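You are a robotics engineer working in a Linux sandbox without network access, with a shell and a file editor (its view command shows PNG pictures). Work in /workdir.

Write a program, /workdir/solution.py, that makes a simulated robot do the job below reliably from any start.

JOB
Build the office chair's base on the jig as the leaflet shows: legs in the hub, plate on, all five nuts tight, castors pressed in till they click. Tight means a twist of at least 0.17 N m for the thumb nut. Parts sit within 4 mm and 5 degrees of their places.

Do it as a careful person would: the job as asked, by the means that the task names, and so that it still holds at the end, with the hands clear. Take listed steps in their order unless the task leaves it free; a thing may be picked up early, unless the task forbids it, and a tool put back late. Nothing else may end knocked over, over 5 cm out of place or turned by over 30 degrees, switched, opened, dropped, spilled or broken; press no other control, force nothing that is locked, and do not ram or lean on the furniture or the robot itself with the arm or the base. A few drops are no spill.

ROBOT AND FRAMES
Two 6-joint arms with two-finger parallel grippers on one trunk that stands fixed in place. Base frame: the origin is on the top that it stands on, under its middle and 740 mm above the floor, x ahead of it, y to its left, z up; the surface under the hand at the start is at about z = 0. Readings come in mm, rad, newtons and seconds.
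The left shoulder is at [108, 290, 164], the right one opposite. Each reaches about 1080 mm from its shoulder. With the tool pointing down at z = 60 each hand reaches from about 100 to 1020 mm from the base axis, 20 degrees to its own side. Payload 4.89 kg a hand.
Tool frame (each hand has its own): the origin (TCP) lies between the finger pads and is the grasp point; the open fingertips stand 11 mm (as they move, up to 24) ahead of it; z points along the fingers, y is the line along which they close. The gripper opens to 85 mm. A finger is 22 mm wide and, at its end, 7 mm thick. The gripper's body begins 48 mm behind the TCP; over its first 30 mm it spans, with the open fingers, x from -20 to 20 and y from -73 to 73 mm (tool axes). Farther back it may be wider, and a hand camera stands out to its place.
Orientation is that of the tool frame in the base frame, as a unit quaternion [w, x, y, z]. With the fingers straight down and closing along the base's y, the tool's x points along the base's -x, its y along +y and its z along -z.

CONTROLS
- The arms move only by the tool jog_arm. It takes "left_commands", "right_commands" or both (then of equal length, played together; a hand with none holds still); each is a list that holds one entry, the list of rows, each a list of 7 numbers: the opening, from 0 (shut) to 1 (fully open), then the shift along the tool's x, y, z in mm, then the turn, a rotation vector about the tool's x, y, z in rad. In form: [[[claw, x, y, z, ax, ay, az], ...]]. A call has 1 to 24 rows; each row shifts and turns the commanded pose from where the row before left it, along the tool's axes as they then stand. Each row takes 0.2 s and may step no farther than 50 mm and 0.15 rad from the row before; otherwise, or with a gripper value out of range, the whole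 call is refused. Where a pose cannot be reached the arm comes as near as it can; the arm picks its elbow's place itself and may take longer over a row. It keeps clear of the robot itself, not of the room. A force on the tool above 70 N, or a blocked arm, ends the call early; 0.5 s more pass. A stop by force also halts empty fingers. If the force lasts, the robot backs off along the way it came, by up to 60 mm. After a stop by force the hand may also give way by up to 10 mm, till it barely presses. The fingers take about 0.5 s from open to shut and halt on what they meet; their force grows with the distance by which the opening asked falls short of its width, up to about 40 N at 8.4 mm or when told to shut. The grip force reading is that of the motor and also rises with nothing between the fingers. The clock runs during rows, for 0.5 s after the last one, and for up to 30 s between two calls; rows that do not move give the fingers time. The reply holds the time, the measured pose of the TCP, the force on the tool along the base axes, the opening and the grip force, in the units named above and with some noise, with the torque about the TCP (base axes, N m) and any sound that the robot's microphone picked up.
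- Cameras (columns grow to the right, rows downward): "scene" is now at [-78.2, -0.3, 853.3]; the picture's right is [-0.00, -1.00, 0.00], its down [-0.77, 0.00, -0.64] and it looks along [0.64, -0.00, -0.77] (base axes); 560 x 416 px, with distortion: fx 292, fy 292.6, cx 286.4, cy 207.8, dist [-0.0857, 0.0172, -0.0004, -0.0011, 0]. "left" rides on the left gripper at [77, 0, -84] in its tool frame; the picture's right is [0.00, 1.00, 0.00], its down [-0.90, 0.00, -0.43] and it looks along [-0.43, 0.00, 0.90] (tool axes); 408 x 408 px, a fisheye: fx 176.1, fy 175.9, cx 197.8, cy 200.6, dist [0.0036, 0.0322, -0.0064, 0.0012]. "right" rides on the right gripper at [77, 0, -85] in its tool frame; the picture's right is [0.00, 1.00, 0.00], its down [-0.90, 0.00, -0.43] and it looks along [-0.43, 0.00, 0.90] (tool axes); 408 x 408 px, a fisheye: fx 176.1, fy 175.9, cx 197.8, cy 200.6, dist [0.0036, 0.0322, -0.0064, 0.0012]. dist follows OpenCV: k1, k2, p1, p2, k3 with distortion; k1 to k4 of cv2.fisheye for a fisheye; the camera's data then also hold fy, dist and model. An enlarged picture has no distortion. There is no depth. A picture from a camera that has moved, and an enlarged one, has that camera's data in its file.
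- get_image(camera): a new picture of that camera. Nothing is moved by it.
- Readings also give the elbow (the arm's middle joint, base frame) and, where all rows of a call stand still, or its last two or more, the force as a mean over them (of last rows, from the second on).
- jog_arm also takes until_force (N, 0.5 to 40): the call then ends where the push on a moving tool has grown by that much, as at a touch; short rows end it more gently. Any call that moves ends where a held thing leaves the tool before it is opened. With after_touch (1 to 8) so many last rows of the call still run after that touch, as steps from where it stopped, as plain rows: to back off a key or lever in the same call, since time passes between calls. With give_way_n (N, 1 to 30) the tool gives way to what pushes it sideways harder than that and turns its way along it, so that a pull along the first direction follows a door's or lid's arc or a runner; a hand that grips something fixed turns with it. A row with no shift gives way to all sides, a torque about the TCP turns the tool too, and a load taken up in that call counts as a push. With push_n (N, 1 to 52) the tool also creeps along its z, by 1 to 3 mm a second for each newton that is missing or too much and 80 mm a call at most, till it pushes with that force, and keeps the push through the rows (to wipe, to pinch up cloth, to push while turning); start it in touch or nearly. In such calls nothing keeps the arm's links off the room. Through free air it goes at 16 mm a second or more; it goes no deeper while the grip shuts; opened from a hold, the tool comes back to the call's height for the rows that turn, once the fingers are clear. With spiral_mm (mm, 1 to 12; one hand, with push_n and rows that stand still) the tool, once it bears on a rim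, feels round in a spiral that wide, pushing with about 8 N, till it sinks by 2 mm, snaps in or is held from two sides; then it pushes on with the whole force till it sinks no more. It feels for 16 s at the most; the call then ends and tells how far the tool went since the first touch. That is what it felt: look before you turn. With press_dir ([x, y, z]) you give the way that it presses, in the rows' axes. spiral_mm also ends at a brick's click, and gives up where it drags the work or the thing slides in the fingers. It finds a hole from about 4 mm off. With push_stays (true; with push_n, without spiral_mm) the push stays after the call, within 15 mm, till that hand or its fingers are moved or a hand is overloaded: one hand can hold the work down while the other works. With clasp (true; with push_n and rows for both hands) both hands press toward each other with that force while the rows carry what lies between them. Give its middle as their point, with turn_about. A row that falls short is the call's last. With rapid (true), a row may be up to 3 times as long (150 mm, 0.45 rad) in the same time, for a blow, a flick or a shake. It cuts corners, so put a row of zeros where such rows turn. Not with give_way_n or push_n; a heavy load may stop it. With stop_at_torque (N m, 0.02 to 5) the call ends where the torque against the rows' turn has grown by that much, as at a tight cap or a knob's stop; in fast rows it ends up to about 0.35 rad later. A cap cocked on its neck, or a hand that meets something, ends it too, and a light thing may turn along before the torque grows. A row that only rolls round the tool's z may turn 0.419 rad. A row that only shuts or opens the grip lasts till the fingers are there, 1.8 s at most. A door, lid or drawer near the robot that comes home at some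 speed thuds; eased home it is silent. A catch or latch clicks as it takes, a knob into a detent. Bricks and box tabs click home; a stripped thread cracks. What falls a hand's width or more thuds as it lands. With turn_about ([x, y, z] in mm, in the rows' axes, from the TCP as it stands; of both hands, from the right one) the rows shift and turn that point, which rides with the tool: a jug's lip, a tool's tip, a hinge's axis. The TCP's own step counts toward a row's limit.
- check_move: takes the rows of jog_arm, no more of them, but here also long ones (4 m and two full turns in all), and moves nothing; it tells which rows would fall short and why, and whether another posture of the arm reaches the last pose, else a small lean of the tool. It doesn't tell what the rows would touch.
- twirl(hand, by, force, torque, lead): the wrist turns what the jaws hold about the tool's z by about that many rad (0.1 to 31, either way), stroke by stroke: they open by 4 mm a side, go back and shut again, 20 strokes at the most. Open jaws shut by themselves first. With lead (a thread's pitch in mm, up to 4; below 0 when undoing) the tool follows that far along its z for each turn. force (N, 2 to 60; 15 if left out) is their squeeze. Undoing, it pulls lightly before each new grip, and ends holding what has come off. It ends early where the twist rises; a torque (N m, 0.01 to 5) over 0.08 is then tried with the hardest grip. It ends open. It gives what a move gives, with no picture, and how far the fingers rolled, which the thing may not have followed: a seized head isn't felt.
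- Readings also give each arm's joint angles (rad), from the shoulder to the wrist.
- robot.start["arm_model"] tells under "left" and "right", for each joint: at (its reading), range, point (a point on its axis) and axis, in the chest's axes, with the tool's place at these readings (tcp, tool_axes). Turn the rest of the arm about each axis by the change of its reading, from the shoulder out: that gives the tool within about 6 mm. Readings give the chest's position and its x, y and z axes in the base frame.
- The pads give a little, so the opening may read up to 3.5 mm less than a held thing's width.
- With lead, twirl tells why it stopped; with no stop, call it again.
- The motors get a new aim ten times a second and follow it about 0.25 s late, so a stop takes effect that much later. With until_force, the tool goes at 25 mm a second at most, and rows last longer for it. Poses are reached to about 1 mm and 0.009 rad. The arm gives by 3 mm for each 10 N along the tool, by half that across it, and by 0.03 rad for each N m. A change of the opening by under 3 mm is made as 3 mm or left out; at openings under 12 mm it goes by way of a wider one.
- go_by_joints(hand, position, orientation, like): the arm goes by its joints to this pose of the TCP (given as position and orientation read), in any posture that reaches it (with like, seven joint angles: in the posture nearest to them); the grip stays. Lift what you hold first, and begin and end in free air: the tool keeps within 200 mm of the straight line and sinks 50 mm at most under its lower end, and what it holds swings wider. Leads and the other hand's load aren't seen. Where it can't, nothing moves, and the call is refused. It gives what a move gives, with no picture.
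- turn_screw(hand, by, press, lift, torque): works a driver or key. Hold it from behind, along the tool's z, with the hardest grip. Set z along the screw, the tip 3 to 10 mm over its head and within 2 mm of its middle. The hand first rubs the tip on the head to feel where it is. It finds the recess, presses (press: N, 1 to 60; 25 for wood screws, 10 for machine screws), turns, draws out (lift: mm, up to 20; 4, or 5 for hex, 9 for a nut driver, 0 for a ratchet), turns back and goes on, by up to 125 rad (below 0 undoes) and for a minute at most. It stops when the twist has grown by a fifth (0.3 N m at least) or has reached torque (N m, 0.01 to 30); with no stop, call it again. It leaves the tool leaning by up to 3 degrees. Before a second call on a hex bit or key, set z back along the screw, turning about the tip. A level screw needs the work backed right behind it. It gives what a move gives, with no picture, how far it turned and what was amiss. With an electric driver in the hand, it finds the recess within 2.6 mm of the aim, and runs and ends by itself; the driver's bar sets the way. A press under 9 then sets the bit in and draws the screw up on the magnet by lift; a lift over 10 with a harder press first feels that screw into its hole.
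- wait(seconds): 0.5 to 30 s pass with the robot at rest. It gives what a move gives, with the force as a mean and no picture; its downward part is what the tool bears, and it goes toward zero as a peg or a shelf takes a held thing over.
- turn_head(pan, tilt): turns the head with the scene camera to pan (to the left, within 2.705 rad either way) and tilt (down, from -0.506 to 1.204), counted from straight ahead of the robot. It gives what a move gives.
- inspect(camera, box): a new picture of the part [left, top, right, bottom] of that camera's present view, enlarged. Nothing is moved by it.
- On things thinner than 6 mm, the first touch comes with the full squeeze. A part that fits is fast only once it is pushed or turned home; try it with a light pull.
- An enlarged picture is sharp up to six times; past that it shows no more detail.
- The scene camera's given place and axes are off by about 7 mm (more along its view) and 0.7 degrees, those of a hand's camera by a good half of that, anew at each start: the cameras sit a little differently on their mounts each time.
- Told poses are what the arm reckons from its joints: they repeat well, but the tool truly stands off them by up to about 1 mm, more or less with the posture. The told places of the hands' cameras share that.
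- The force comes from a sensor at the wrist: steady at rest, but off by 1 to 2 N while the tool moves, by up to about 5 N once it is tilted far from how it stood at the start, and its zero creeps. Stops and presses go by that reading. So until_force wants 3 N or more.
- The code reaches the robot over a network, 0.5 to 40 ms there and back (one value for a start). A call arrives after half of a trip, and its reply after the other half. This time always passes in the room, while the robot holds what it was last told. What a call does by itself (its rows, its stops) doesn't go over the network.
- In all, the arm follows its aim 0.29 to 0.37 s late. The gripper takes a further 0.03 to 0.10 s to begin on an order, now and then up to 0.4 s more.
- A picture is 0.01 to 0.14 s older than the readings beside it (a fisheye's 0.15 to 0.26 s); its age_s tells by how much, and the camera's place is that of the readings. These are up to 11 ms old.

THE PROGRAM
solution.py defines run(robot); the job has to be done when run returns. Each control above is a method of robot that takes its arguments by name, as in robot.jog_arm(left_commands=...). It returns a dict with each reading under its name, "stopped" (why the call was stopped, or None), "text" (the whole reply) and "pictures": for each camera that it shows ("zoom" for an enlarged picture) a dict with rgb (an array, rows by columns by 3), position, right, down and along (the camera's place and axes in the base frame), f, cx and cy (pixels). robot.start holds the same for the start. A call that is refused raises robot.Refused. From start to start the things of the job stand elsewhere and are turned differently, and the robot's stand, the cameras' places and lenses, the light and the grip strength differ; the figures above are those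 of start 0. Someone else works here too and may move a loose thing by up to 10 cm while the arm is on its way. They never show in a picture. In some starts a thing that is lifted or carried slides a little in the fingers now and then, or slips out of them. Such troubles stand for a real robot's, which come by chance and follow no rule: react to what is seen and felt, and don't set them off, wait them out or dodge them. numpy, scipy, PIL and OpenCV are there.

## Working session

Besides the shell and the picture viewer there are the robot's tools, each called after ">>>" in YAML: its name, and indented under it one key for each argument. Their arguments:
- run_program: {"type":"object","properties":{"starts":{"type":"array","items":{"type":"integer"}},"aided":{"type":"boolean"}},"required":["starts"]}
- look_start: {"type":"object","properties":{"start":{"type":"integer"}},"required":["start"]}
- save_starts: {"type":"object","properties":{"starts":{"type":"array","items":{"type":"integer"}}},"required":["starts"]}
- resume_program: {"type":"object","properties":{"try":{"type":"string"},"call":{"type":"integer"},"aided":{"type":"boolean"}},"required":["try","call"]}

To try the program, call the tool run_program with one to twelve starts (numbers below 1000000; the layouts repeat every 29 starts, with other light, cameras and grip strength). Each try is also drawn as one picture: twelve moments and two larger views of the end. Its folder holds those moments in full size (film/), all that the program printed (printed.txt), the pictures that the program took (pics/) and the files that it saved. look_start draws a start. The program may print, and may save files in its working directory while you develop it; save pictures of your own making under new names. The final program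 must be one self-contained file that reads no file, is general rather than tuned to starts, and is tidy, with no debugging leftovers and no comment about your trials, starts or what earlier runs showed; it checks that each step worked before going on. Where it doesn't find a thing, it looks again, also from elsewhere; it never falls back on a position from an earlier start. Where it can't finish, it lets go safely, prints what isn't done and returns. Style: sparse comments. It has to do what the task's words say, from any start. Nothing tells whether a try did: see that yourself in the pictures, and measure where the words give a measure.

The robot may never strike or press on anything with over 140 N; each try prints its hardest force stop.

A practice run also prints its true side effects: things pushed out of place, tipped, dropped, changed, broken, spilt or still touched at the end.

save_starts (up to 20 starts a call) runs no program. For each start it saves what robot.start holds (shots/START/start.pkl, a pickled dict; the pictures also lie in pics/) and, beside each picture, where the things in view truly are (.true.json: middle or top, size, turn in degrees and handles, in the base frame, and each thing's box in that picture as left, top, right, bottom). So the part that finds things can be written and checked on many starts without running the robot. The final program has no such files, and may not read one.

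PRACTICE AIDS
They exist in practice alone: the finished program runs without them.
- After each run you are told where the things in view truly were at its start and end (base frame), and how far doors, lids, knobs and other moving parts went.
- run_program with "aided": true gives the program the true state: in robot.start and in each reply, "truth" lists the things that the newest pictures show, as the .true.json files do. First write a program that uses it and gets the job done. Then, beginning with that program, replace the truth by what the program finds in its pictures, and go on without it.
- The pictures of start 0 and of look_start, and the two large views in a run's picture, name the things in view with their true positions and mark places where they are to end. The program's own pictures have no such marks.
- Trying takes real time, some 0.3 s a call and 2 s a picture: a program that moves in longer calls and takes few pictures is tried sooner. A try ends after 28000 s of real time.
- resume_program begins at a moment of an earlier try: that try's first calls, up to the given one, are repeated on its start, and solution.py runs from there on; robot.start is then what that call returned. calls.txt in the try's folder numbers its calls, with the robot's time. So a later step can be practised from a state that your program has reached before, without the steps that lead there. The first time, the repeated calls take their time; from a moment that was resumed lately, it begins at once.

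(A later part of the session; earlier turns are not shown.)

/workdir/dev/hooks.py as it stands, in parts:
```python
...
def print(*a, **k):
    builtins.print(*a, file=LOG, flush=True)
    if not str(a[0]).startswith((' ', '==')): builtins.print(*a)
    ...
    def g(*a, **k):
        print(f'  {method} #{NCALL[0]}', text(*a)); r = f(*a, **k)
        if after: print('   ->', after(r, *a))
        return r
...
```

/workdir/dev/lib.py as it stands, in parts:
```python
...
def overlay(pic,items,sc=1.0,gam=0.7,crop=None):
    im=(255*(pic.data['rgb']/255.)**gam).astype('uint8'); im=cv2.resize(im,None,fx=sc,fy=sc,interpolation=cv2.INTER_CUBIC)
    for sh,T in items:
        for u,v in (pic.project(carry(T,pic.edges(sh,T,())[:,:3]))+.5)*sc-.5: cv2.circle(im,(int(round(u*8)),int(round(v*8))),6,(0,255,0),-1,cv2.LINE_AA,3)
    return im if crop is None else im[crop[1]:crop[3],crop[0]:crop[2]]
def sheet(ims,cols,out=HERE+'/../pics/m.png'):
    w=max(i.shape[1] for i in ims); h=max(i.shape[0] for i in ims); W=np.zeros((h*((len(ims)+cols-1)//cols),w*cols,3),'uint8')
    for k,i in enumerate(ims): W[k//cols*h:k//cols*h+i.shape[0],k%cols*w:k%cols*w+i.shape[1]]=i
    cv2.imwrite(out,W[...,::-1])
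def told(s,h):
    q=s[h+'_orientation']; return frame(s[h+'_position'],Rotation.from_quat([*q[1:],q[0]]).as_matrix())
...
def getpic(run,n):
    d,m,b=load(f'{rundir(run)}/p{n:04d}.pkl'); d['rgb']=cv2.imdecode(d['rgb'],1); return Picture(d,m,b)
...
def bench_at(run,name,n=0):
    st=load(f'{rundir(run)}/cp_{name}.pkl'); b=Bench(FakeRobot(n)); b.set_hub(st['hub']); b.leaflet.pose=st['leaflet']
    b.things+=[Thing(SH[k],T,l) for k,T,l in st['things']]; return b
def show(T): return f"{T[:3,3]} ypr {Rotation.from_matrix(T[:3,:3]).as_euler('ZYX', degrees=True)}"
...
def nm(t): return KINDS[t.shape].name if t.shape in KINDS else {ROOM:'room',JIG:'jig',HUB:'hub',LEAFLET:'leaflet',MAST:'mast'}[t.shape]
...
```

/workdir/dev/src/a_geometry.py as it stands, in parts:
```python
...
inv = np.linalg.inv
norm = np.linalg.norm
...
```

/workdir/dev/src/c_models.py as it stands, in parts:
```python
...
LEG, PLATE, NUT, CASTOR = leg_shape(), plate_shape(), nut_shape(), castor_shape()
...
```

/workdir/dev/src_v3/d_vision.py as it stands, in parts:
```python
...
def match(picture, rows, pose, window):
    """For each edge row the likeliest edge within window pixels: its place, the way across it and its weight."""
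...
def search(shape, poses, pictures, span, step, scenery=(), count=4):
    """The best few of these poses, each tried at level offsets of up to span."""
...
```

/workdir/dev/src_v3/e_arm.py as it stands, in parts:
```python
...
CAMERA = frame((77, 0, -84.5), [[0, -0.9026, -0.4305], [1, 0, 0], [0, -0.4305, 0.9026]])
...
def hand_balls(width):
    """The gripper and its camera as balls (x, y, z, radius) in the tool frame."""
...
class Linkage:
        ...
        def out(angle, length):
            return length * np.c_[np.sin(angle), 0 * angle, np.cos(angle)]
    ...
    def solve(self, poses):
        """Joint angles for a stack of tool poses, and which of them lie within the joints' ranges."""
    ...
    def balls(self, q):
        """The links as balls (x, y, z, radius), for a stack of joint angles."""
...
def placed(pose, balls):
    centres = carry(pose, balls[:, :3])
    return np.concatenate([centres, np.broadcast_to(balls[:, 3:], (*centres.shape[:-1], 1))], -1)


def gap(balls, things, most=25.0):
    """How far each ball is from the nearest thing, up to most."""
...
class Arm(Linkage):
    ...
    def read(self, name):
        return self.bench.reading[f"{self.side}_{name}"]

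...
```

View /workdir/pics/m.png

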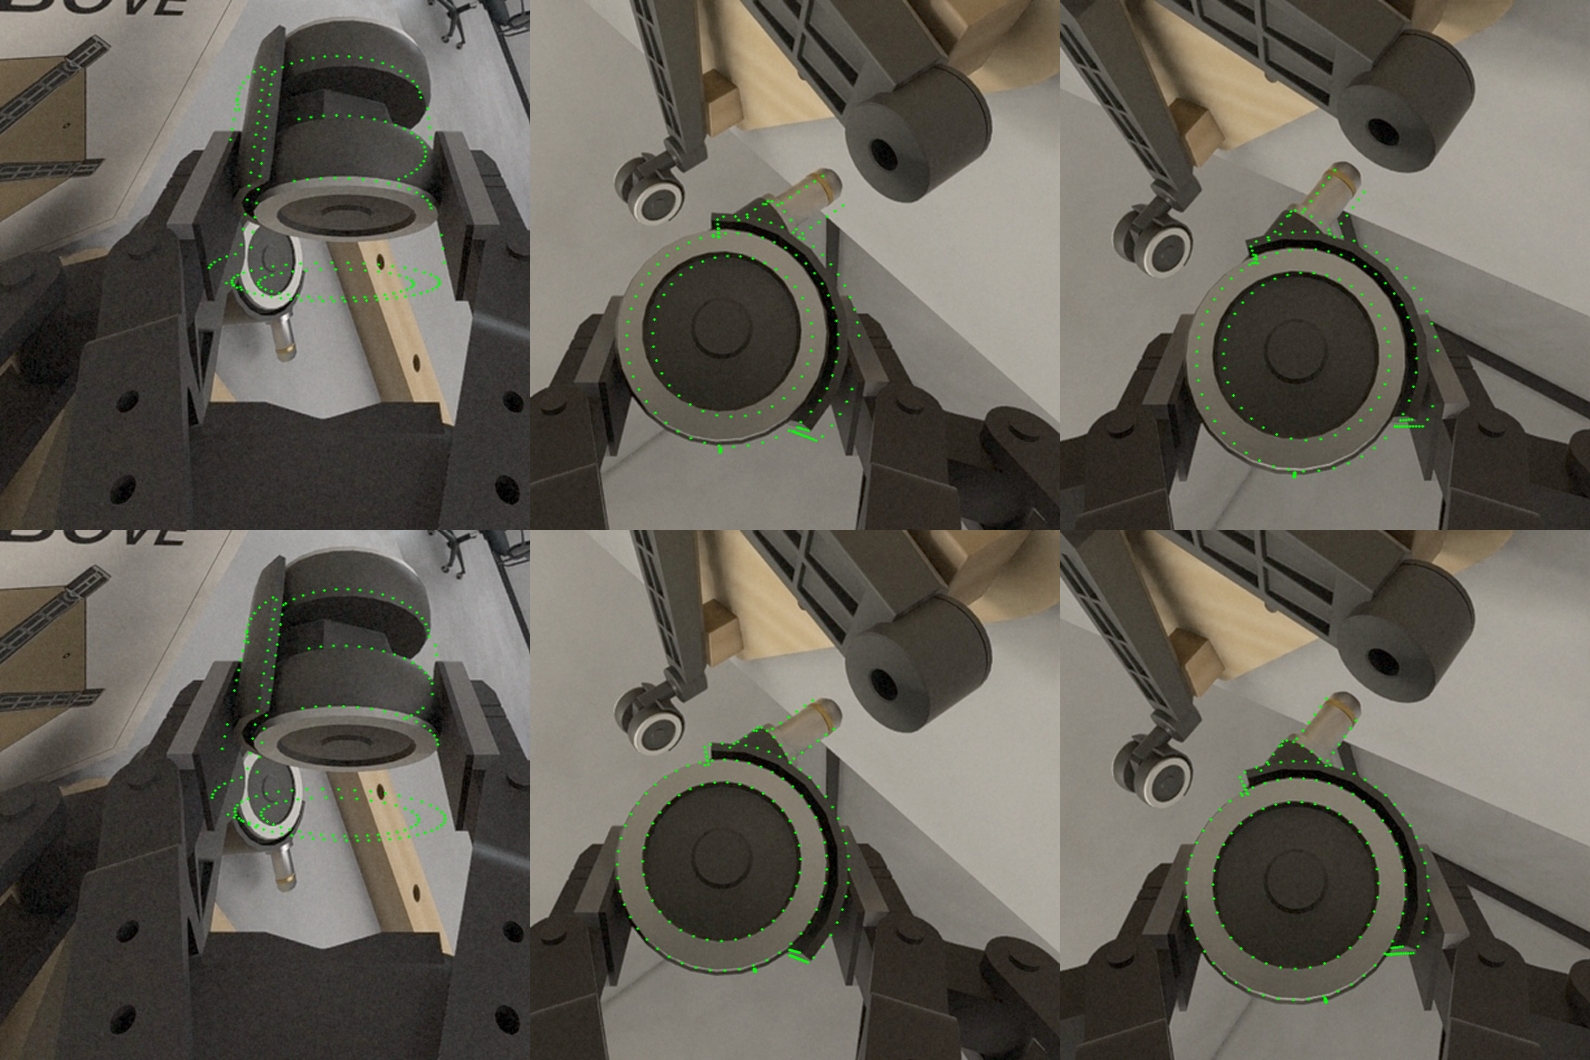

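```bash
cd /workdir/dev; cat > s1.py <<'E'
import re,glob,sys,numpy as np
for d in sorted(glob.glob(f'../runs/{sys.argv[1]}_*'),key=lambda s:int(s.split('start')[1])):
    L=open(d+'/log.txt').read().split('\n'); out=[];n=0;take='';first=False;low=[]
    for i,l in enumerate(L):
        if l.startswith('  take'): take=l; first=True
        m=re.match(r'\s+fitted (\w+) \[(\d+)\] \[(.*?)\] (\S+) (\S+) \| est-true \[(.*?)\] yaw (\S+) tilt (\S+)',l)
        if m and first:
            first=False;n+=1
            e=np.array(m[6].split(),float); e[2]-=1
            if np.linalg.norm(e)>3.5 or float(m[4])<0.65:
                alt=[]
                for l2 in L[i+1:i+5]:
                    m2=re.match(r'\s+fitted (\w+) \[(\d+)\] \[(.*?)\] (\S+) (\S+) \| est-true \[(.*?)\]',l2)
                    if m2 and m2[2]==m[2]: alt.append((float(m2[5]),m2[4],round(float(np.linalg.norm(np.array(m2[6].split(),float)-(0,0,1))),1)))
                out.append(f"   {m[1]} p{m[2]} w{re.search(r' w (.*?) ',take)[1]} share {m[4]} err {e} tilt {m[8]} best {max(alt) if alt else ''}")
    print(d[8:],n,'holds'); print('\n'.join(out)) if out else None
E
python3 s1.py 023
```

```text
023_start2 19 holds
   castor p483 w53.5 share 0.23 err [ 11.5 -14.5   0.6] tilt 0 best (-21.0, '0.32', 18.7)
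   castor p523 w48.0 share 0.34 err [ 0.5  0.6 10.5] tilt 0 best (26.0, '0.66', 2.0)
023_start3 0 holds
023_start4 19 holds
   leg p84 w47.3 share 0.61 err [ 0.2 -0.  -0.8] tilt 1 best (19.0, '0.58', 0.9)
023_start5 23 holds
   nut p362 w24 share 0.63 err [-0.8 -1.3 -3. ] tilt 88 best (14.0, '0.72', 6.7)
   nut p380 w24 share 0.77 err [-0.9 -2.4 -2.4] tilt 3 best 
   castor p570 w53.5 share 0.61 err [-1.8 -0.2 -1.7] tilt 0 best (27.0, '0.71', 2.1)
   castor p672 w55 share 0.37 err [-1.7 -0.6  4.1] tilt 91 best (48.0, '0.78', 1.3)
023_start6 21 holds
   castor p485 w48.0 share 0.51 err [ 0.9 -0.6  0.5] tilt 1 best (43.0, '0.75', 1.3)
   castor p598 w48.0 share 0.60 err [0.6 0.  1.2] tilt 0 best (29.0, '0.74', 0.4)
   castor p629 w53.5 share 0.36 err [-1.  -1.1  2. ] tilt 90 best (-7.0, '0.43', 9.8)
023_start7 4 holds
   leg p81 w47.3 share 0.64 err [0.6 1.5 0. ] tilt 0 best (24.0, '0.64', 1.6)
023_start8 21 holds
   castor p579 w53.5 share 0.42 err [-1.4  0.6  0.7] tilt 90 best (-2.0, '0.45', 7.1)
023_start9 18 holds
   castor p487 w53.5 share 0.38 err [-1.3  1.6 -2. ] tilt 1 best (-14.0, '0.38', 12.0)
023_start10 4 holds
023_start11 3 holds
023_start12 4 holds
023_start13 2 holds
```

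```bash
cd /workdir/runs; sed -n '/== thumb nut 5/,/== castor 1/p' 023_start5/log.txt | cut -c1-230 | head -60
```

```text
== thumb nut 5 call 305 t=1134.0 real 1535 missing [0, 0, 0, 0]
    study nut [308, 310] [ 1.1  0.1  0.5 -2.8 -0.8  0.7] 0.77 34 | est-true [-1.4  0.5 -1. ] yaw 12.0 tilt 0
    recognise thumb nut [308, 310] -> [876.  227.2  -0.5] ypr [80.2  2.6  2. ] 0.78 34 | est-true [-1.6  0.6 -1.1] yaw 12.0 tilt 0 0.9s
  take #310 left thumb nut at [876.4 227.6   9.9] cost 0.3 w 24 g [ 0.  -0.  31.7] ypr [-22.5   0.  180. ] to seat [ 646.9 -109.7   70.3] ypr [-108.1    0.     0. ]
    glance nut [312] [ 0.1  0.4 -0.2 -0.2 -0.1 -0.3] 0.91 23 | est-true [-1.5  1.1 -1.3] yaw 12.0 tilt 0
   -> width 24.5
  insert #315 
    fitted nut [318] [ 0.4  0.8 -0.6 -0.2 -0.2  0.2] 0.85 15 | est-true [ 0.   1.2 -2. ] yaw -175.0 tilt 3
    hover plate [318] [ 0.1  0.9  0.1  0.  -0.  -0.1] 0.65 12 | est-true [-0.2  0.6 -0.4] yaw 18.0 tilt 0
    #320 t=1163.9 jog_arm {'until_force': 3} p=[646.8, -111.0, 101.6] F=[0.5, -1.7, 2.1] w=24.5 g=50.0 ['stopped in row 10 (left hand): TOUCH']
   -> depth [ 0.2  0.4 -1.  -0.   0.2 -0.2]
    glance nut [323] [ -0.2   1.1   0.8  -6.    1.7 -12.2] 0.18 -15 | est-true [ 38.7 -53.6   5.6] yaw 150.0 tilt 0
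thumb nut 5: the thumb nut does not lie in its seat
  look_at #323 [ 646.3 -111.1    0. ] 300
    study nut [330, 332] [-1.8 -0.9 -3.2  2.6  2.5 -2.4] 0.10 -39 | est-true [ 37.2 -55.6   1.6] yaw 150.0 tilt 0
    recognise thumb nut [330, 332] -> [ 633.3 -129.1   77.6] ypr [152.6 -82.2  94.3] 0.24 -30 | est-true [ 29.4 -64.4   1.5] yaw 150.0 tilt 0 1.8s
  look_at #332 [575.5 424.9   0. ] 280
  look_at #334 [815.5 424.5   0. ] 280
  look_at #336 [575.1 184.9   0. ] 280
  look_at #338 [815.1 184.5   0. ] 280
  look_at #340 [335.5 425.3   0. ] 280
  look_at #343 [335.1 185.3   0. ] 280
  look_at #345 [574.7 -55.1   0. ] 280
    recognise thumb nut [349] -> [ 540.6 -395.7   11.8] ypr [-128.2  -88.7  -96.1] 0.60 11 | est-true [-1.9 -0.   0.8] yaw 53.0 tilt 90 0.4s
    study nut [353, 355] [ 0.9  0.2 -0.8  6.9 -1.7  1.6] 0.61 23 | est-true [-1.   0.2 -0.1] yaw 53.0 tilt 90
    recognise thumb nut [353, 355] -> [ 540.1 -397.2   10.9] ypr [ 43.3 -79.4  99.5] 0.63 27 | est-true [-1.5 -0.6 -0.4] yaw 53.0 tilt 90 1.2s
  take #355 right thumb nut at [ 548.5 -403.6   10.6] cost 12.7 w 24 g [21.7  0.  15. ] ypr [-180.   90.    0.] to table [ 565.  -390.4   11.6] ypr [ 60. -90.   0.]
    glance nut [357] [ 0.9  0.2  0.1  0.2 -0.  -0. ] 0.52 5 | est-true [-0.6 -0.4 -0.2] yaw 53.0 tilt 90
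   -> width 23.6
  set_down #360 
    fitted nut [362] [-0.9 -0.8 -1.5 -0.1 -0.1 -0.1] 0.63 9 | est-true [-0.8 -1.3 -2. ] yaw -29.0 tilt 88
    fitted nut [362] [-0.3  0.1  0.   1.3 -0.2 -0.3] 0.54 4 | est-true [-0.6 -0.8 -0.7] yaw -29.0 tilt 88
    fitted nut [362] [-0.4 -0.3  1.3 -1.7 -0.1  0.2] 0.72 14 | est-true [-1.6 -2.7 -4.9] yaw -29.0 tilt 88
    fitted nut [362] [ 1.2  2.4  6.  -2.2 -0.1 -0.3] 0.41 -24 | est-true [-2.1 -3.8 -6.8] yaw -29.0 tilt 88
    fitted nut [362] [-1.5 -1.8 -2.1  1.   0.   0.2] 0.71 10 | est-true [1.3 2.4 6.1] yaw -29.0 tilt 88
    #363 t=1255.6 jog_arm {'until_force': 4} p=[558.4, -402.9, 33.0] F=[0.1, -1.9, -0.2] w=23.6 g=49.8 ['stopped in row 13 (right hand): TOUCH']
    study nut [369, 371] [ 2.1  0.6  1.6 -0.2 -2.9  1. ] 0.55 14 | est-true [-0.2  0.6  0.4] yaw -30.0 tilt 90
    recognise thumb nut [369, 371] -> [ 567.5 -390.7   11.1] ypr [157.8 -70.5 -99. ] 0.54 14 | est-true [ 0.2  0.3 -0.5] yaw -30.0 tilt 90 1.2s
  take #371 right thumb nut at [ 562.2 -399.7   10.5] cost 7.0 w 24 g [16.4 -6.8 27.5] ypr [-22.5  55.  180. ] to seat [ 646.9 -109.7   70.3] ypr [-78.1   0.    0. ]
    glance nut [373] [ 0.2  0.1  0.  -0.4  0.5 -0.1] 0.52 4 | est-true [ 0.4  0.5 -0.4] yaw -30.0 tilt 90
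   -> width 22.8
  insert #376 
    fitted nut [380] [-1.2 -4.2 -1.2 -0.8  0.5 -0.2] 0.77 7 | est-true [-0.9 -2.4 -1.4] yaw -167.0 tilt 3
    hover plate [380] [ 0.2 -0.7  0.2  0.  -0.   0. ] 0.85 45 | est-true [-0.1 -0.9 -0.3] yaw 18.0 tilt 0
    #382 t=1290.4 jog_arm {'until_force': 3} p=[644.5, -124.3, 97.7] F=[0.6, 1.1, 2.0] w=22.4 g=50.2 ['stopped in row 11 (right hand): TOUCH']
   -> depth [ 1.4 -0.4 -1.3 -0.  -0.   0.3]
    glance nut [385] [ 0.6  1.5 -0.2  1.   2.7  0.2] 0.75 17 | est-true [ 0.5  0.7 -0.4] yaw -167.0 tilt 0
  tighten #385 
    glance nut [387] [ 0.3 -0.6 -0.3 -0.4  0.  -0.8] 0.50 1 | est-true [ 0.2 -1.3 -0.5] yaw -167.0 tilt 0
    #389 t=1365.5 twirl {'hand': 'right', 'by': 31.0, 'lead': 1.0, 'torque': 0.26} p=[646.3, -109.9, 98.7] F=[0.4, -1.1, -0.8] w=35.5 g=0.1 ['fingers rolled: 19.897', 'strokes: 7']
    #390 t=1432.6 twirl {'hand': 'right', 'by': 29.111845396000774, 'lead': 1.0, 'torque': 0.26} p=[647.4, -109.6, 96.6] F=[0.0, -1.2, -1.1] w=36.4 g=0.1 ['fingers rolled: 14.992', 'strokes: 7', 'stopped: the twist at the wrist ro
    tighten nut [395] [ 0.1  0.1 -4.   0.1  0.1 10.4] 0.89 16 | est-true [ 0.3 -1.2  0.5] yaw -1.0 tilt 0
    tighten nut [395] [ 0.1  0.2 -4.   0.2  0.1 -4.3] 0.89 17 | est-true [ 0.3 -1.1  0.5] yaw -1.0 tilt 0
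    tighten nut [395] [ 0.2 -0.1 -3.1 -0.   0.1 -7.7] 0.55 1 | est-true [ 0.4 -1.4  1.4] yaw -1.0 tilt 0
    tighten nut [395] [ 0.1  0.2 -1.6  0.1  0.1 10.4] 0.89 19 | est-true [ 0.3 -1.1  0.4] yaw -1.0 tilt 0
    tighten nut [395] [ 0.1  0.2 -1.7  0.2  0.1 -4.2] 0.89 20 | est-true [ 0.3 -1.1  0.4] yaw -1.0 tilt 0
    tighten nut [395] [ 0.2 -0.1 -0.8  0.1  0.2 -7. ] 0.57 5 | est-true [ 0.3 -1.4  1.2] yaw -1.0 tilt 0
    tighten nut [395] [ 0.1  0.2  0.8  0.1  0.  10.2] 0.87 18 | est-true [ 0.3 -1.1  0.3] yaw -1.0 tilt 0
    tighten nut [395] [ 0.1  0.3  0.7  0.2  0.  -4.3] 0.91 21 | est-true [ 0.3 -1.   0.2] yaw -1.0 tilt 0
    tighten nut [395] [-0.1 -0.3  1.3 -0.1  0.3 -6.5] 0.51 1 | est-true [ 0.  -1.6  0.8] yaw -1.0 tilt 0
```

```bash
cd /workdir/runs; sed -n '/== castor 5/,/== tidying/p' 023_start5/log.txt | cut -c1-230 | grep -v 'study castor' | head -48
```

```text
== castor 5 call 612 t=1938.5 real 2580 missing [0, 0, 0, 0]
    recognise castor [616, 618] -> [651.1 205.3  24.7] ypr [96.3 -0.  89.9] 0.82 149 | est-true [-0.2  0.3  0.8] yaw 96.0 tilt 90 3.8s
  take #618 left castor at [667.8 227.3  24.8] cost 14.0 w 55 g [20.  28.5 35. ] ypr [-0. 45. 90.] to table [642.4 425.2  24. ] ypr [60.  0. 90.]
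    glance castor [621] [-0.4  0.2 -0.1  0.  -0.1 -0.1] 0.88 95 | est-true [-0.6  0.5  0.6] yaw 96.0 tilt 90
    #622 t=1961.9 jog_arm {'until_force': 8} p=[684.8, 228.9, 58.5] F=[-0.2, -2.0, 1.0] w=67.2 g=0.0 ['stopped in row 11 (left hand): TOUCH']
castor 5: the fingers met something by the castor
  look_at #623 [684.1 228.9   0. ] 300
    recognise castor [628, 630] -> [650.5 205.9  24.4] ypr [96.3  0.2 90.3] 0.82 153 | est-true [-0.8  0.9  0.3] yaw 96.0 tilt 90 4.0s
  take #630 left castor at [667.2 227.9  24.3] cost 14.1 w 55 g [20.  28.5 35. ] ypr [-90.  90.   0.] to table [642.4 425.2  24. ] ypr [60.  0. 90.]
    glance castor [633] [ 0.2 -0.4  0.1 -0.1 -0.1  0.1] 0.79 69 | est-true [-0.5  0.5  0.4] yaw 96.0 tilt 90
    #634 t=1989.0 jog_arm {'until_force': 8} p=[684.0, 229.3, 56.9] F=[0.7, -1.1, 1.4] w=67.2 g=0.0 ['stopped in row 11 (left hand): TOUCH']
castor 5: the fingers met something by the castor
  look_at #635 [683.3 229.4   0. ] 300
    recognise castor [640, 642] -> [651.1 205.4  25.1] ypr [96.5 -0.3 90.2] 0.86 164 | est-true [-0.3  0.5  1.1] yaw 96.0 tilt 90 3.5s
  take #642 left castor at [667.7 227.4  25.1] cost 14.1 w 55 g [20.  28.5 35. ] ypr [-0. 60. 90.] to table [642.4 425.2  24. ] ypr [60.  0. 90.]
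    glance castor [644] [-0.4  0.3 -0.1 -0.1 -0.1 -0.1] 0.84 80 | est-true [-0.6  0.7  1. ] yaw 96.0 tilt 90
    #645 t=2013.6 jog_arm {'until_force': 8} p=[683.6, 228.9, 58.1] F=[0.0, -2.4, 0.8] w=67.2 g=0.0 ['stopped in row 12 (left hand): TOUCH']
castor 5: the fingers met something by the castor
  look_at #646 [683.5 229.1   0. ] 300
    recognise castor [651, 653] -> [650.6 205.7  24.2] ypr [96.3  0.2 90.4] 0.85 165 | est-true [-0.7  0.7 -0. ] yaw 96.0 tilt 90 4.0s
  take #653 left castor at [667.3 227.7  24. ] cost 14.2 w 55 g [20.  28.5 35. ] ypr [-0. 75. 90.] to table [642.4 425.2  24. ] ypr [60.  0. 90.]
    glance castor [656] [ 0.3 -0.3  0.2 -0.1 -0.   0.1] 0.75 65 | est-true [-0.5  0.4  0.1] yaw 96.0 tilt 90
    #657 t=2040.8 jog_arm {'until_force': 8} p=[684.6, 229.6, 58.3] F=[-0.8, -1.1, 0.7] w=67.2 g=0.1 ['stopped in row 12 (left hand): TOUCH']
castor 5: the fingers met something by the castor
  look_at #658 [685.  229.6   0. ] 300
  make_room #660 cost 15.5
    recognise castor [663, 665] -> [651.  205.3  24.9] ypr [96.3 -0.1 90.2] 0.83 152 | est-true [-0.3  0.3  0.9] yaw 96.0 tilt 90 3.4s
  take #665 left castor at [667.7 227.3  24.9] cost 15.7 w 55 g [20.  28.5 35. ] ypr [-0. 30. 90.] to table [642.4 425.2  24. ] ypr [60.  0. 90.]
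    glance castor [667] [-0.4  0.3 -0.2  0.   0.  -0.1] 0.87 89 | est-true [-0.7  0.6  0.7] yaw 96.0 tilt 90
   -> width 53.6
  set_down #670 
    fitted castor [672] [ 1.   1.1  1.4 -0.4 -1.3  1. ] 0.37 -20 | est-true [-1.7 -0.6  5.1] yaw 60.0 tilt 91
    fitted castor [672] [ 1.4 -1.1 -2.7  0.3 -0.3  0.3] 0.78 48 | est-true [-1.3  0.3  1.1] yaw 60.0 tilt 91
    fitted castor [672] [ 0.  -1.1 -0.6 -0.2 -0.5 -0.6] 0.43 -5 | est-true [ -2.6 -20.3 -13.5] yaw 60.0 tilt 91
    fitted castor [672] [ 1.3  0.2  1.8 -1.2 -0.1 -2.3] 0.72 30 | est-true [-1.4 -0.   0.2] yaw 60.0 tilt 91
    fitted castor [672] [ 0.1 -0.5  0.  -0.3 -1.5 -1.4] 0.35 -21 | est-true [ -2.5 -10.9   5.2] yaw 60.0 tilt 91
    #673 t=2078.6 jog_arm {'until_force': 4} p=[681.5, 424.4, 56.9] F=[-0.7, -1.7, 0.8] w=53.6 g=50.0 ['stopped in row 11 (left hand): TOUCH']
    recognise castor [678, 680] -> [643.1 426.   24.7] ypr [60.3 -0.1 89.9] 0.88 175 | est-true [-1.4 -0.   0.7] yaw 60.0 tilt 90 3.4s
  take #680 left castor at [669.6 434.   24.7] cost 3.8 w 57 g [20.  4. 36.] ypr [ 90.  30. 180.] to seat [460.2  93.8  82.7] ypr [143.9   0.    0. ]
    glance castor [682] [ 0.2 -0.3 -0.2  0.1 -0.1 -0.1] 0.86 96 | est-true [-1.2 -0.3  0.5] yaw 60.0 tilt 90
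   -> width 57.1
  insert #685 
    fitted castor [689] [ 0.5  0.9  1.5  1.2 -0.4  0. ] 0.90 72 | est-true [-0.9 -0.1  0.4] yaw 144.0 tilt 0
    hover leg [689] [-0.1 -0.2 -0.1  0.  -0.   0.1] 0.89 56 | est-true [-1.5 -0.3  1.8] yaw 144.0 tilt 0
    #691 t=2114.9 jog_arm {'until_force': 5} p=[441.1, 100.8, 119.1] F=[-1.0, -3.7, 1.0] w=57.1 g=49.3 ['stopped in row 13 (left hand): TOUCH']
   -> depth [-0.5  0.3  2.   0.1  0.1 -0. ]
    glance castor [694] [-0.2 -0.1  2.   1.  -0.2  0.5] 0.83 82 | est-true [-1.2  0.5  0.7] yaw 144.0 tilt 0
  take #694 right castor at [444.  105.6 101.7] cost 0.0 w 48.0 g [12.   0.  42.9] ypr [180.   0. 180.] to table [460.2  93.8  82.7] ypr [143.9   0.    0. ]
```

```bash
cd /workdir/runs; sed -n '/== thumb nut 2/,/== thumb nut 3/p' 023_start6/log.txt | cut -c1-230 | grep -v 'tighten nut' | head -40; cd ../dev; cat > s2.py <<'E'
import re,glob,sys,numpy as np
for d in sorted(glob.glob(f'../runs/{sys.argv[1]}_*'),key=lambda s:int(s.split('start')[1])):
    L=open(d+'/log.txt').read().split('\n')
    for i,l in enumerate(L):
        if l.startswith('  insert'):
            blk=[]
            for l2 in L[i+1:i+25]:
                blk.append(l2)
                if 'glance' in l2 or l2.startswith('  take'): break
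            s='\n'.join(blk)
            if 'fitted nut' not in s: continue
            f=re.search(r'fitted nut \[(\d+)\] .*?\] (\S+) (\S+) \| est-true \[(.*?)\] yaw (\S+) tilt (\S+)',s); h=re.search(r'hover plate .*?\] (\S+) (\S+) \| est-true \[(.*?)\]',s)
            t=re.search(r'p=\[(.*?)\] F=\[(.*?)\]',s); dp=re.search(r'depth \[(.*?)\]',s); g=re.search(r'glance nut .*?\] (\S+) (\S+) \| est-true \[(.*?)\] yaw (\S+) tilt (\S+)',s)
            A=lambda x:np.array(x.replace(',',' ').split(),float)
            print(d[12:],f[1],'nut err',A(f[4]),'tilt',f[6],'| plate err',A(h[3]),h[2],'| p',t and t[1],'F',t and t[2],'depth',dp and A(dp[1])[:3],'| after',g and (g[1],g[5]))
E
python3 s2.py 023
```

```text
== thumb nut 2 call 217 t=580.6 real 874 missing [0, 0, 0, 0]
    study nut [221, 223] [-0.4 -1.6  0.5  1.8  2.5 -0. ] 0.73 28 | est-true [ 1.7 -0.  -0.2] yaw 157.0 tilt 0
    recognise thumb nut [221, 223] -> [712.4 501.7   0.3] ypr [-91.   -0.9   0.2] 0.73 30 | est-true [ 1.4 -0.1 -0.2] yaw 157.0 tilt 0 0.8s
  take #223 left thumb nut at [712.4 501.9  10.8] cost 0.0 w 24 g [-0.  -0.  31.7] ypr [-157.5    0.  -180. ] to seat [708.2  -4.5  70.3] ypr [179.9   0.    0. ]
    glance nut [225] [-0.  -0.2  0.1 -0.1 -0.1  0.2] 0.92 24 | est-true [ 1.4 -0.2 -0.2] yaw 157.0 tilt 0
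   -> width 24.4
  insert #228 
    fitted nut [232] [-0.2 -0.3 -0.6  0.4  0.1  1.5] 0.65 6 | est-true [ 0.1 -1.1 -0.5] yaw 84.0 tilt 1
    fitted nut [232] [ 0.7  0.  -0.  -0.3  0.1  2.4] 0.56 0 | est-true [ 0.5 -1.   0.1] yaw 84.0 tilt 1
    fitted nut [232] [ 2.9  1.   4.  -0.2  0.1  1. ] 0.43 -13 | est-true [-2.8 -2.3 -4.9] yaw 84.0 tilt 1
    fitted nut [232] [-1.7 -0.7 -2.7  0.4  0.1  2.5] 0.49 -7 | est-true [3.8 0.6 7.1] yaw 84.0 tilt 1
    fitted nut [232] [-0.3  0.4 -0.3 -0.6 -0.3  0.1] 0.37 -4 | est-true [-14.3  -6.3 -14.5] yaw 84.0 tilt 1
    hover plate [232] [ 0.3 -1.2  0.   0.  -0.  -0.1] 0.88 22 | est-true [-0.3 -0.7 -0.5] yaw 162.0 tilt 0
    #234 t=614.0 jog_arm {'until_force': 3} p=[708.9, -5.1, 103.0] F=[0.7, 0.5, 0.8] w=22.9 g=37.8 ['hardest press of base, trunk or arm so far: 39 N', 'stopped in row 11 (left hand): TOUCH']
   -> depth [-0.4  0.8  0.4 -0.  -0.1  0.1]
    glance nut [237] [ 1.3 -0.7  1.2  1.4 -0.1 -3. ] 0.44 -2 | est-true [ 1.5 -0.1  1. ] yaw 90.0 tilt 0
thumb nut 2: the thumb nut does not lie in its seat
  look_at #237 [708.7  -5.3   0. ] 300
    study nut [244, 246] [ 0.3 -0.2  0.5  0.5 -0.9  1.6] 0.49 4 | est-true [0.4 0.3 0.3] yaw 90.0 tilt 0
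    recognise thumb nut [244, 246] -> [709.   -4.4  70.7] ypr [-23.6  -0.9   1.8] 0.85 42 | est-true [0.7 0.4 0.2] yaw 90.0 tilt 0 1.0s
  tighten #246 
    glance nut [250] [ 0.  -0.3 -0.  -0.8 -0.8  2.5] 0.78 9 | est-true [ 0.2  0.3 -0.2] yaw 90.0 tilt 0
    #252 t=716.8 twirl {'hand': 'right', 'by': 31.0, 'lead': 1.0, 'torque': 0.26} p=[707.7, -4.9, 98.5] F=[0.1, -0.4, -0.8] w=35.1 g=0.0 ['hardest press of base, trunk or arm so far: 39 N', 'fingers rolled: 18.326', 'strokes: 7']
    #253 t=777.3 twirl {'hand': 'right', 'by': 30.682845396000772, 'lead': 1.0, 'torque': 0.26} p=[708.1, -5.2, 96.2] F=[-0.3, -0.3, -1.0] w=34.5 g=0.1 ['hardest press of base, trunk or arm so far: 39 N', 'fingers rolled: 15.708',
    #254 t=797.8 twirl {'hand': 'right', 'by': 14.974845396000774, 'lead': 1.0, 'torque': 0.26} p=[707.9, -5.2, 96.0] F=[0.0, -0.2, -1.3] w=34.5 g=0.1 ['hardest press of base, trunk or arm so far: 39 N', 'fingers rolled: 0.314', '
== thumb nut 3 call 258 t=802.4 real 1126 missing [0, 0, 0, 0]
start2 210 nut err [-0.3  0.7 -0.3] tilt 3 | plate err [ 0.4  1.6 -0.5] 21 | p 661.8, 79.0, 102.9 F 1.9, -0.2, 0.8 depth [ 1.2 -0.1  0.3] | after ('0.90', '0')
start2 236 nut err [ 0.6  0.5 -0.5] tilt 2 | plate err [ 0.5  0.5 -0.5] 7 | p 556.5, 46.0, 103.0 F 1.0, 0.8, 0.8 depth [-0.2 -0.3  1.2] | after ('0.85', '0')
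start2 264 nut err [ 0.5 -0.3 -0.4] tilt 1 | plate err [ 0.4 -0.1 -0.4] 24 | p 661.2, 12.4, 102.7 F 1.1, 1.1, 0.6 depth [ 0.8  0.3 -0. ] | after ('0.90', '0')
start2 295 nut err [-0.3 -0.6 -0.9] tilt 3 | plate err [-0.4 -0.5 -0.4] 19 | p 597.4, 98.1, 104.1 F 2.0, 1.0, 0.4 depth [-0.6  1.5  1.6] | after ('0.94', '0')
start2 325 nut err [-1.  -0.8 -1. ] tilt 2 | plate err [-1.  -0.  -0.4] 28 | p 602.8, -4.9, 106.3 F -0.2, -0.6, 1.1 depth [ 1.1 -0.4 -0.4] | after ('0.83', '0')
start4 202 nut err [ 0.9 -0.  -1.9] tilt 4 | plate err [ 0.7 -0.2 -0.5] 25 | p 760.5, 28.6, 103.3 F 0.2, 0.7, 0.3 depth [-0.4 -0.5 -1.3] | after ('0.89', '0')
start4 230 nut err [ 0.7 -1.1 -1.3] tilt 2 | plate err [ 0.7 -0.3 -0.4] 14 | p 657.7, -4.5, 102.2 F 5.6, -1.4, -1.1 depth [-0.7  0.6 -0.9] | after ('0.86', '0')
start4 259 nut err [-1.5  1.4 -1.8] tilt 2 | plate err [-0.6  0.8 -0.4] 15 | p 761.5, -38.5, 101.7 F -3.3, 2.6, -0.3 depth [-0.7  1.6 -1.4] | after ('0.88', '0')
start4 287 nut err [-1.4 -1.2 -1.2] tilt 2 | plate err [-1.1 -0.7 -0.4] 8 | p 705.1, 55.4, 106.6 F 0.2, -1.4, 0.9 depth [-0.7 -0.5  0. ] | after ('0.78', '0')
start4 315 nut err [ 0.1 -0.2 -1.1] tilt 3 | plate err [ 0.3  0.9 -0.5] 16 | p 704.4, -54.3, 107.0 F 0.6, -1.9, 0.1 depth [-0.   0.4  1.6] | after ('0.90', '0')
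start5 205 nut err [-0.7  0.5 -1.4] tilt 1 | plate err [-0.1  0.1 -0.5] 27 | p 710.4, -20.9, 101.9 F -0.1, -2.9, 0.3 depth [ 0.8 -0.2 -1.1] | after ('0.90', '0')
start5 234 nut err [-0.2  0.3 -2.4] tilt 4 | plate err [-0.2  0.4 -0.4] 16 | p None F None depth [-0.5 -0.4 -1.6] | after ('0.82', '0')
start5 262 nut err [ 0.5  0.2 -1.4] tilt 4 | plate err [-0.   0.4 -0.5] 25 | p 710.6, -88.4, 101.1 F -0.5, -0.8, 1.4 depth [-0.3  0.7 -1.6] | after ('0.91', '0')
start5 291 nut err [-1.4  0.8 -1.6] tilt 4 | plate err [-0.7 -0.4 -0.4] 26 | p 646.9, -1.5, 102.5 F -0.3, -1.2, 1.2 depth [0.4 0.8 0.2] | after ('0.95', '0')
start5 318 nut err [ 0.   1.2 -2. ] tilt 3 | plate err [-0.2  0.6 -0.4] 12 | p 646.8, -111.0, 101.6 F 0.5, -1.7, 2.1 depth [ 0.2  0.4 -1. ] | after ('0.18', '0')
start5 380 nut err [-0.9 -2.4 -1.4] tilt 3 | plate err [-0.1 -0.9 -0.3] 45 | p 644.5, -124.3, 97.7 F 0.6, 1.1, 2.0 depth [ 1.4 -0.4 -1.3] | after ('0.75', '0')
start6 202 nut err [ 1.6 -0.4 -1.4] tilt 2 | plate err [ 0.8 -0.1 -0.4] 24 | p 812.1, 27.9, 102.4 F 0.4, 0.1, 0.4 depth [-0.9 -1.  -0.6] | after ('0.91', '0')
start6 232 nut err [ 0.1 -1.1 -0.5] tilt 1 | plate err [-0.3 -0.7 -0.5] 22 | p 708.9, -5.1, 103.0 F 0.7, 0.5, 0.8 depth [-0.4  0.8  0.4] | after ('0.44', '0')
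start6 274 nut err [0.  0.1 0.3] tilt 3 | plate err [-0.4  1.2 -0.4] 24 | p 810.6, -38.5, 104.1 F 0.9, 1.0, 0.7 depth [-0.8  0.7  0.4] | after ('0.87', '0')
start6 302 nut err [ 0.6 -0.5 -1.1] tilt 1 | plate err [-0.1 -0.8 -0.5] 19 | p 747.0, 48.1, 102.3 F 0.7, 0.8, 0.9 depth [-0.7  0.9 -0.3] | after ('0.93', '0')
start6 330 nut err [ 1.1 -0.   0.3] tilt 3 | plate err [ 0.1 -0.1 -0.4] 24 | p 748.4, -58.4, 101.8 F 0.6, 0.8, 1.5 depth [0.  0.7 0. ] | after ('0.92', '0')
start8 204 nut err [ 2.5 -0.6  0. ] tilt 1 | plate err [ 2.6 -0.2 -0.4] 28 | p 702.8, -21.8, 106.6 F 0.5, 2.5, 0.5 depth [ 0.6 -1.9  0.2] | after ('0.81', '0')
start8 234 nut err [ 0.   0.6 -0.6] tilt 3 | plate err [ 0.8 -0.5 -0.5] 26 | p 606.4, -55.8, 102.4 F 0.5, 0.5, 0.0 depth [-0.   0.3 -0.1] | after ('0.91', '0')
start8 278 nut err [ 1.   0.2 -0.4] tilt 1 | plate err [ 1.3 -0.4 -0.5] 25 | p 711.7, -89.7, 102.2 F 0.9, -0.6, 1.7 depth [-0.2  0.4  0.1] | after ('0.94', '0')
start8 305 nut err [ 0.6 -0.2 -0.5] tilt 4 | plate err [ 0.9 -1.2 -0.4] 28 | p 647.5, -1.1, 103.9 F 1.4, -0.9, 0.3 depth [-1.  -0.3  0.3] | after ('0.90', '0')
start8 332 nut err [ 1.2  0.5 -0.2] tilt 2 | plate err [ 2.   0.1 -0.4] 11 | p 642.9, -111.7, 110.5 F 1.3, -1.4, -0.1 depth [-0.2 -0.1  1.4] | after ('0.85', '0')
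start9 203 nut err [ 0.  -0.3 -1.3] tilt 1 | plate err [ 0.  -0.3 -0.4] 29 | p 760.3, 77.8, 103.1 F 0.3, -1.1, 0.2 depth [-0.5  0.9  0.2] | after ('0.93', '0')
start9 231 nut err [ 1.1 -0.2 -0.9] tilt 2 | plate err [ 1.2 -0.6 -0.5] 17 | p 658.2, 44.8, 101.4 F 0.1, -0.9, 1.0 depth [ 0.4  0.5 -0.7] | after ('0.90', '0')
start9 260 nut err [ 0.4  1.4 -2.1] tilt 1 | plate err [ 0.3  1.  -0.5] 23 | p 760.5, 12.3, 101.6 F 0.3, -1.5, 1.2 depth [ 0.1  1.2 -1.2] | after ('0.87', '0')
start9 289 nut err [ 0.6 -0.7 -1.3] tilt 2 | plate err [ 0.3 -1.1 -0.4] 28 | p 697.3, 98.7, 101.5 F 0.1, -0.3, 0.9 depth [-0.9  0.5 -0.3] | after ('0.91', '0')
start9 316 nut err [ 0.5  0.7 -0.5] tilt 2 | plate err [ 0.5  0.2 -0.5] 10 | p 697.0, -9.5, 101.8 F -0.1, -0.2, 1.6 depth [-0.5  0.2 -0.4] | after ('0.90', '0')
```

```bash
cd /workdir/dev; cat > t23.py <<'E'
from lib import *
ims=[]
for run,n in (((23,5),318),((23,5),323),((23,5),291),((23,6),237),((23,5),387),((23,5),373)):
    p=getpic(run,n); ims.append(overlay(p,[],1.0))
sheet(ims,3)
E
python3 t23.py; sed -n 316,325p ../runs/023_start5/calls.txt; cat ../runs/023_start5/printed.txt | cut -c1-200 | tail
```

```text
316 1158.2 s jog_arm
317 1160.3 s jog_arm
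318 1160.3 s inspect
319 1161.4 s jog_arm
320 1163.9 s jog_arm
321 1165.0 s jog_arm
322 1167.0 s jog_arm
323 1167.1 s inspect
324 1171.6 s jog_arm
325 1175.4 s jog_arm
thumb nut 5: the thumb nut does not lie in its seat
castor 5: the fingers met something by the castor
castor 5: the fingers met something by the castor
castor 5: the fingers met something by the castor
castor 5: the fingers met something by the castor
The base is built.
```

View /workdir/pics/m.png

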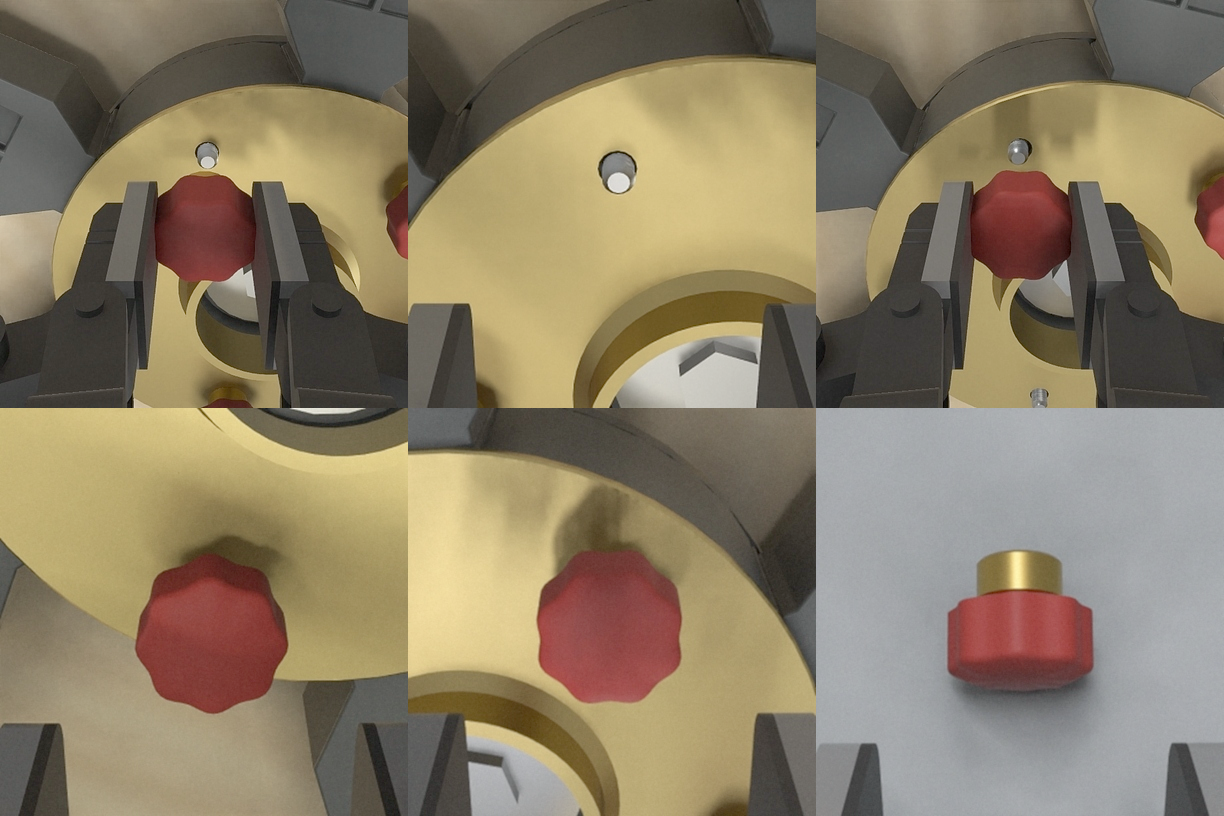

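```bash
cd /workdir/dev; cat > t22.py <<'E'
from lib import *
run=(23,5); b=bench_at(run,'castor5'); print(show(b.hub.pose),show(b.leaflet.pose)); ims=[]
for t in b.things:
    if t.shape is CASTOR: print(show(t.pose),t.loose)
for n,z in ((621,58.5),(633,56.9),(644,58.1),(656,58.3),(667,52.5)):
    p=getpic(run,n); T=p.told@inv(CAMERA); T[2,3]=z; print(n,show(T)); ims.append(overlay(p,[]))
    q,ok=b.left.solve(T[None])
    for t in b.things:
        ga=gap(b.left.balls(q)[0],[t]); gh=gap(placed(T,hand_balls(67.2)),[t])
        if ga.min()<20 or gh.min()<12: print('    ',nm(t),t.centre,round(ga.min(),1),ga.argmin(),round(gh.min(),1),hand_balls(67.2)[gh.argmin()])
sheet(ims,3)
E
python3 t22.py
```

```text
[664.71 -55.28  62.  ] ypr [-0.1  0.   0. ] [ 387.82 -136.19    0.58] ypr [-0.07 -0.28  0.02]
[917.81 -55.71  82.7 ] ypr [-0.1  0.   0. ] False
[743.33 185.3   82.7 ] ypr [71.9  0.   0. ] False
[ 742.51 -296.12   82.7 ] ypr [-72.1   0.    0. ] False
[ 459.7 -203.7   82.7] ypr [-144.1    0.     0. ] False
[649.85 205.12  24.84] ypr [96.97 -1.54 91.12] True
621 [683.75 229.32  58.5 ] ypr [141.47   0.08 179.86]
     castor [749.55 204.34 101.7 ] 25.0 0 9.0 [   0.    0. -105.   42.]
     castor [666.28 227.31  25.  ] 25.0 0 4.4 [  0.   -37.3    7.42   3.7 ]
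633 [682.72 230.9   56.9 ] ypr [-173.61   -0.4   179.94]
     jig [685.56  -5.15  23.5 ] 25.0 0 10.8 [-7.5  37.3  13.92  3.7 ]
     castor [749.55 204.34 101.7 ] 25.0 0 7.5 [  0. -42. -92.  24.]
     castor [666.28 227.31  25.  ] 25.0 0 6.2 [  7.5  -37.3   13.92   3.7 ]
644 [683.5  229.52  58.1 ] ypr [156.39  -0.19 179.82]
     castor [749.55 204.34 101.7 ] 25.0 0 8.6 [   0.    0. -105.   42.]
     castor [666.28 227.31  25.  ] 25.0 0 4.0 [  0.   -37.3    7.42   3.7 ]
656 [683.45 230.23  58.3 ] ypr [ 171.18   -0.21 -179.85]
     castor [749.55 204.34 101.7 ] 25.0 0 8.9 [   0.    0. -105.   42.]
     castor [666.28 227.31  25.  ] 25.0 0 3.9 [  7.5  -37.3   13.92   3.7 ]
667 [683.45 229.31  52.5 ] ypr [ 126.59   -0.32 -179.94]
     jig [685.56  -5.15  23.5 ] 25.0 0 6.8 [ 7.5  37.3  13.92  3.7 ]
     castor [749.55 204.34 101.7 ] 25.0 0 3.1 [  0.  42. -92.  24.]
     castor [666.28 227.31  25.  ] 25.0 0 2.1 [  0.   -37.3   13.92   3.7 ]
```

```bash
cd /workdir; ls runs/023_start5/film runs/023_start5/pics | head -30; ls pics | head -50; python3 -c "
from PIL import Image
import glob
for f in sorted(glob.glob('runs/023_start5/film/*'))[:3]: print(f,Image.open(f).size)"
```

```text
runs/023_start5/film:
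00_0s.png
01_41s.png
02_97s.png
03_148s.png
04_216s.png
05_347s.png
06_575s.png
07_1052s.png
08_1259s.png
09_1517s.png
10_1876s.png
11_2178s.png

runs/023_start5/pics:
000_left.json
000_left.png
000_right.json
000_right.png
000_scene.json
000_scene.png
004_right.json
004_right.png
008_left.json
008_left.png
012_zoom.json
012_zoom.png
016_zoom.json
016_zoom.png
019_zoom.json
m.png
m1.png
m2.png
runs/023_start5/film/00_0s.png (640, 400)
runs/023_start5/film/01_41s.png (640, 400)
runs/023_start5/film/02_97s.png (640, 400)
```

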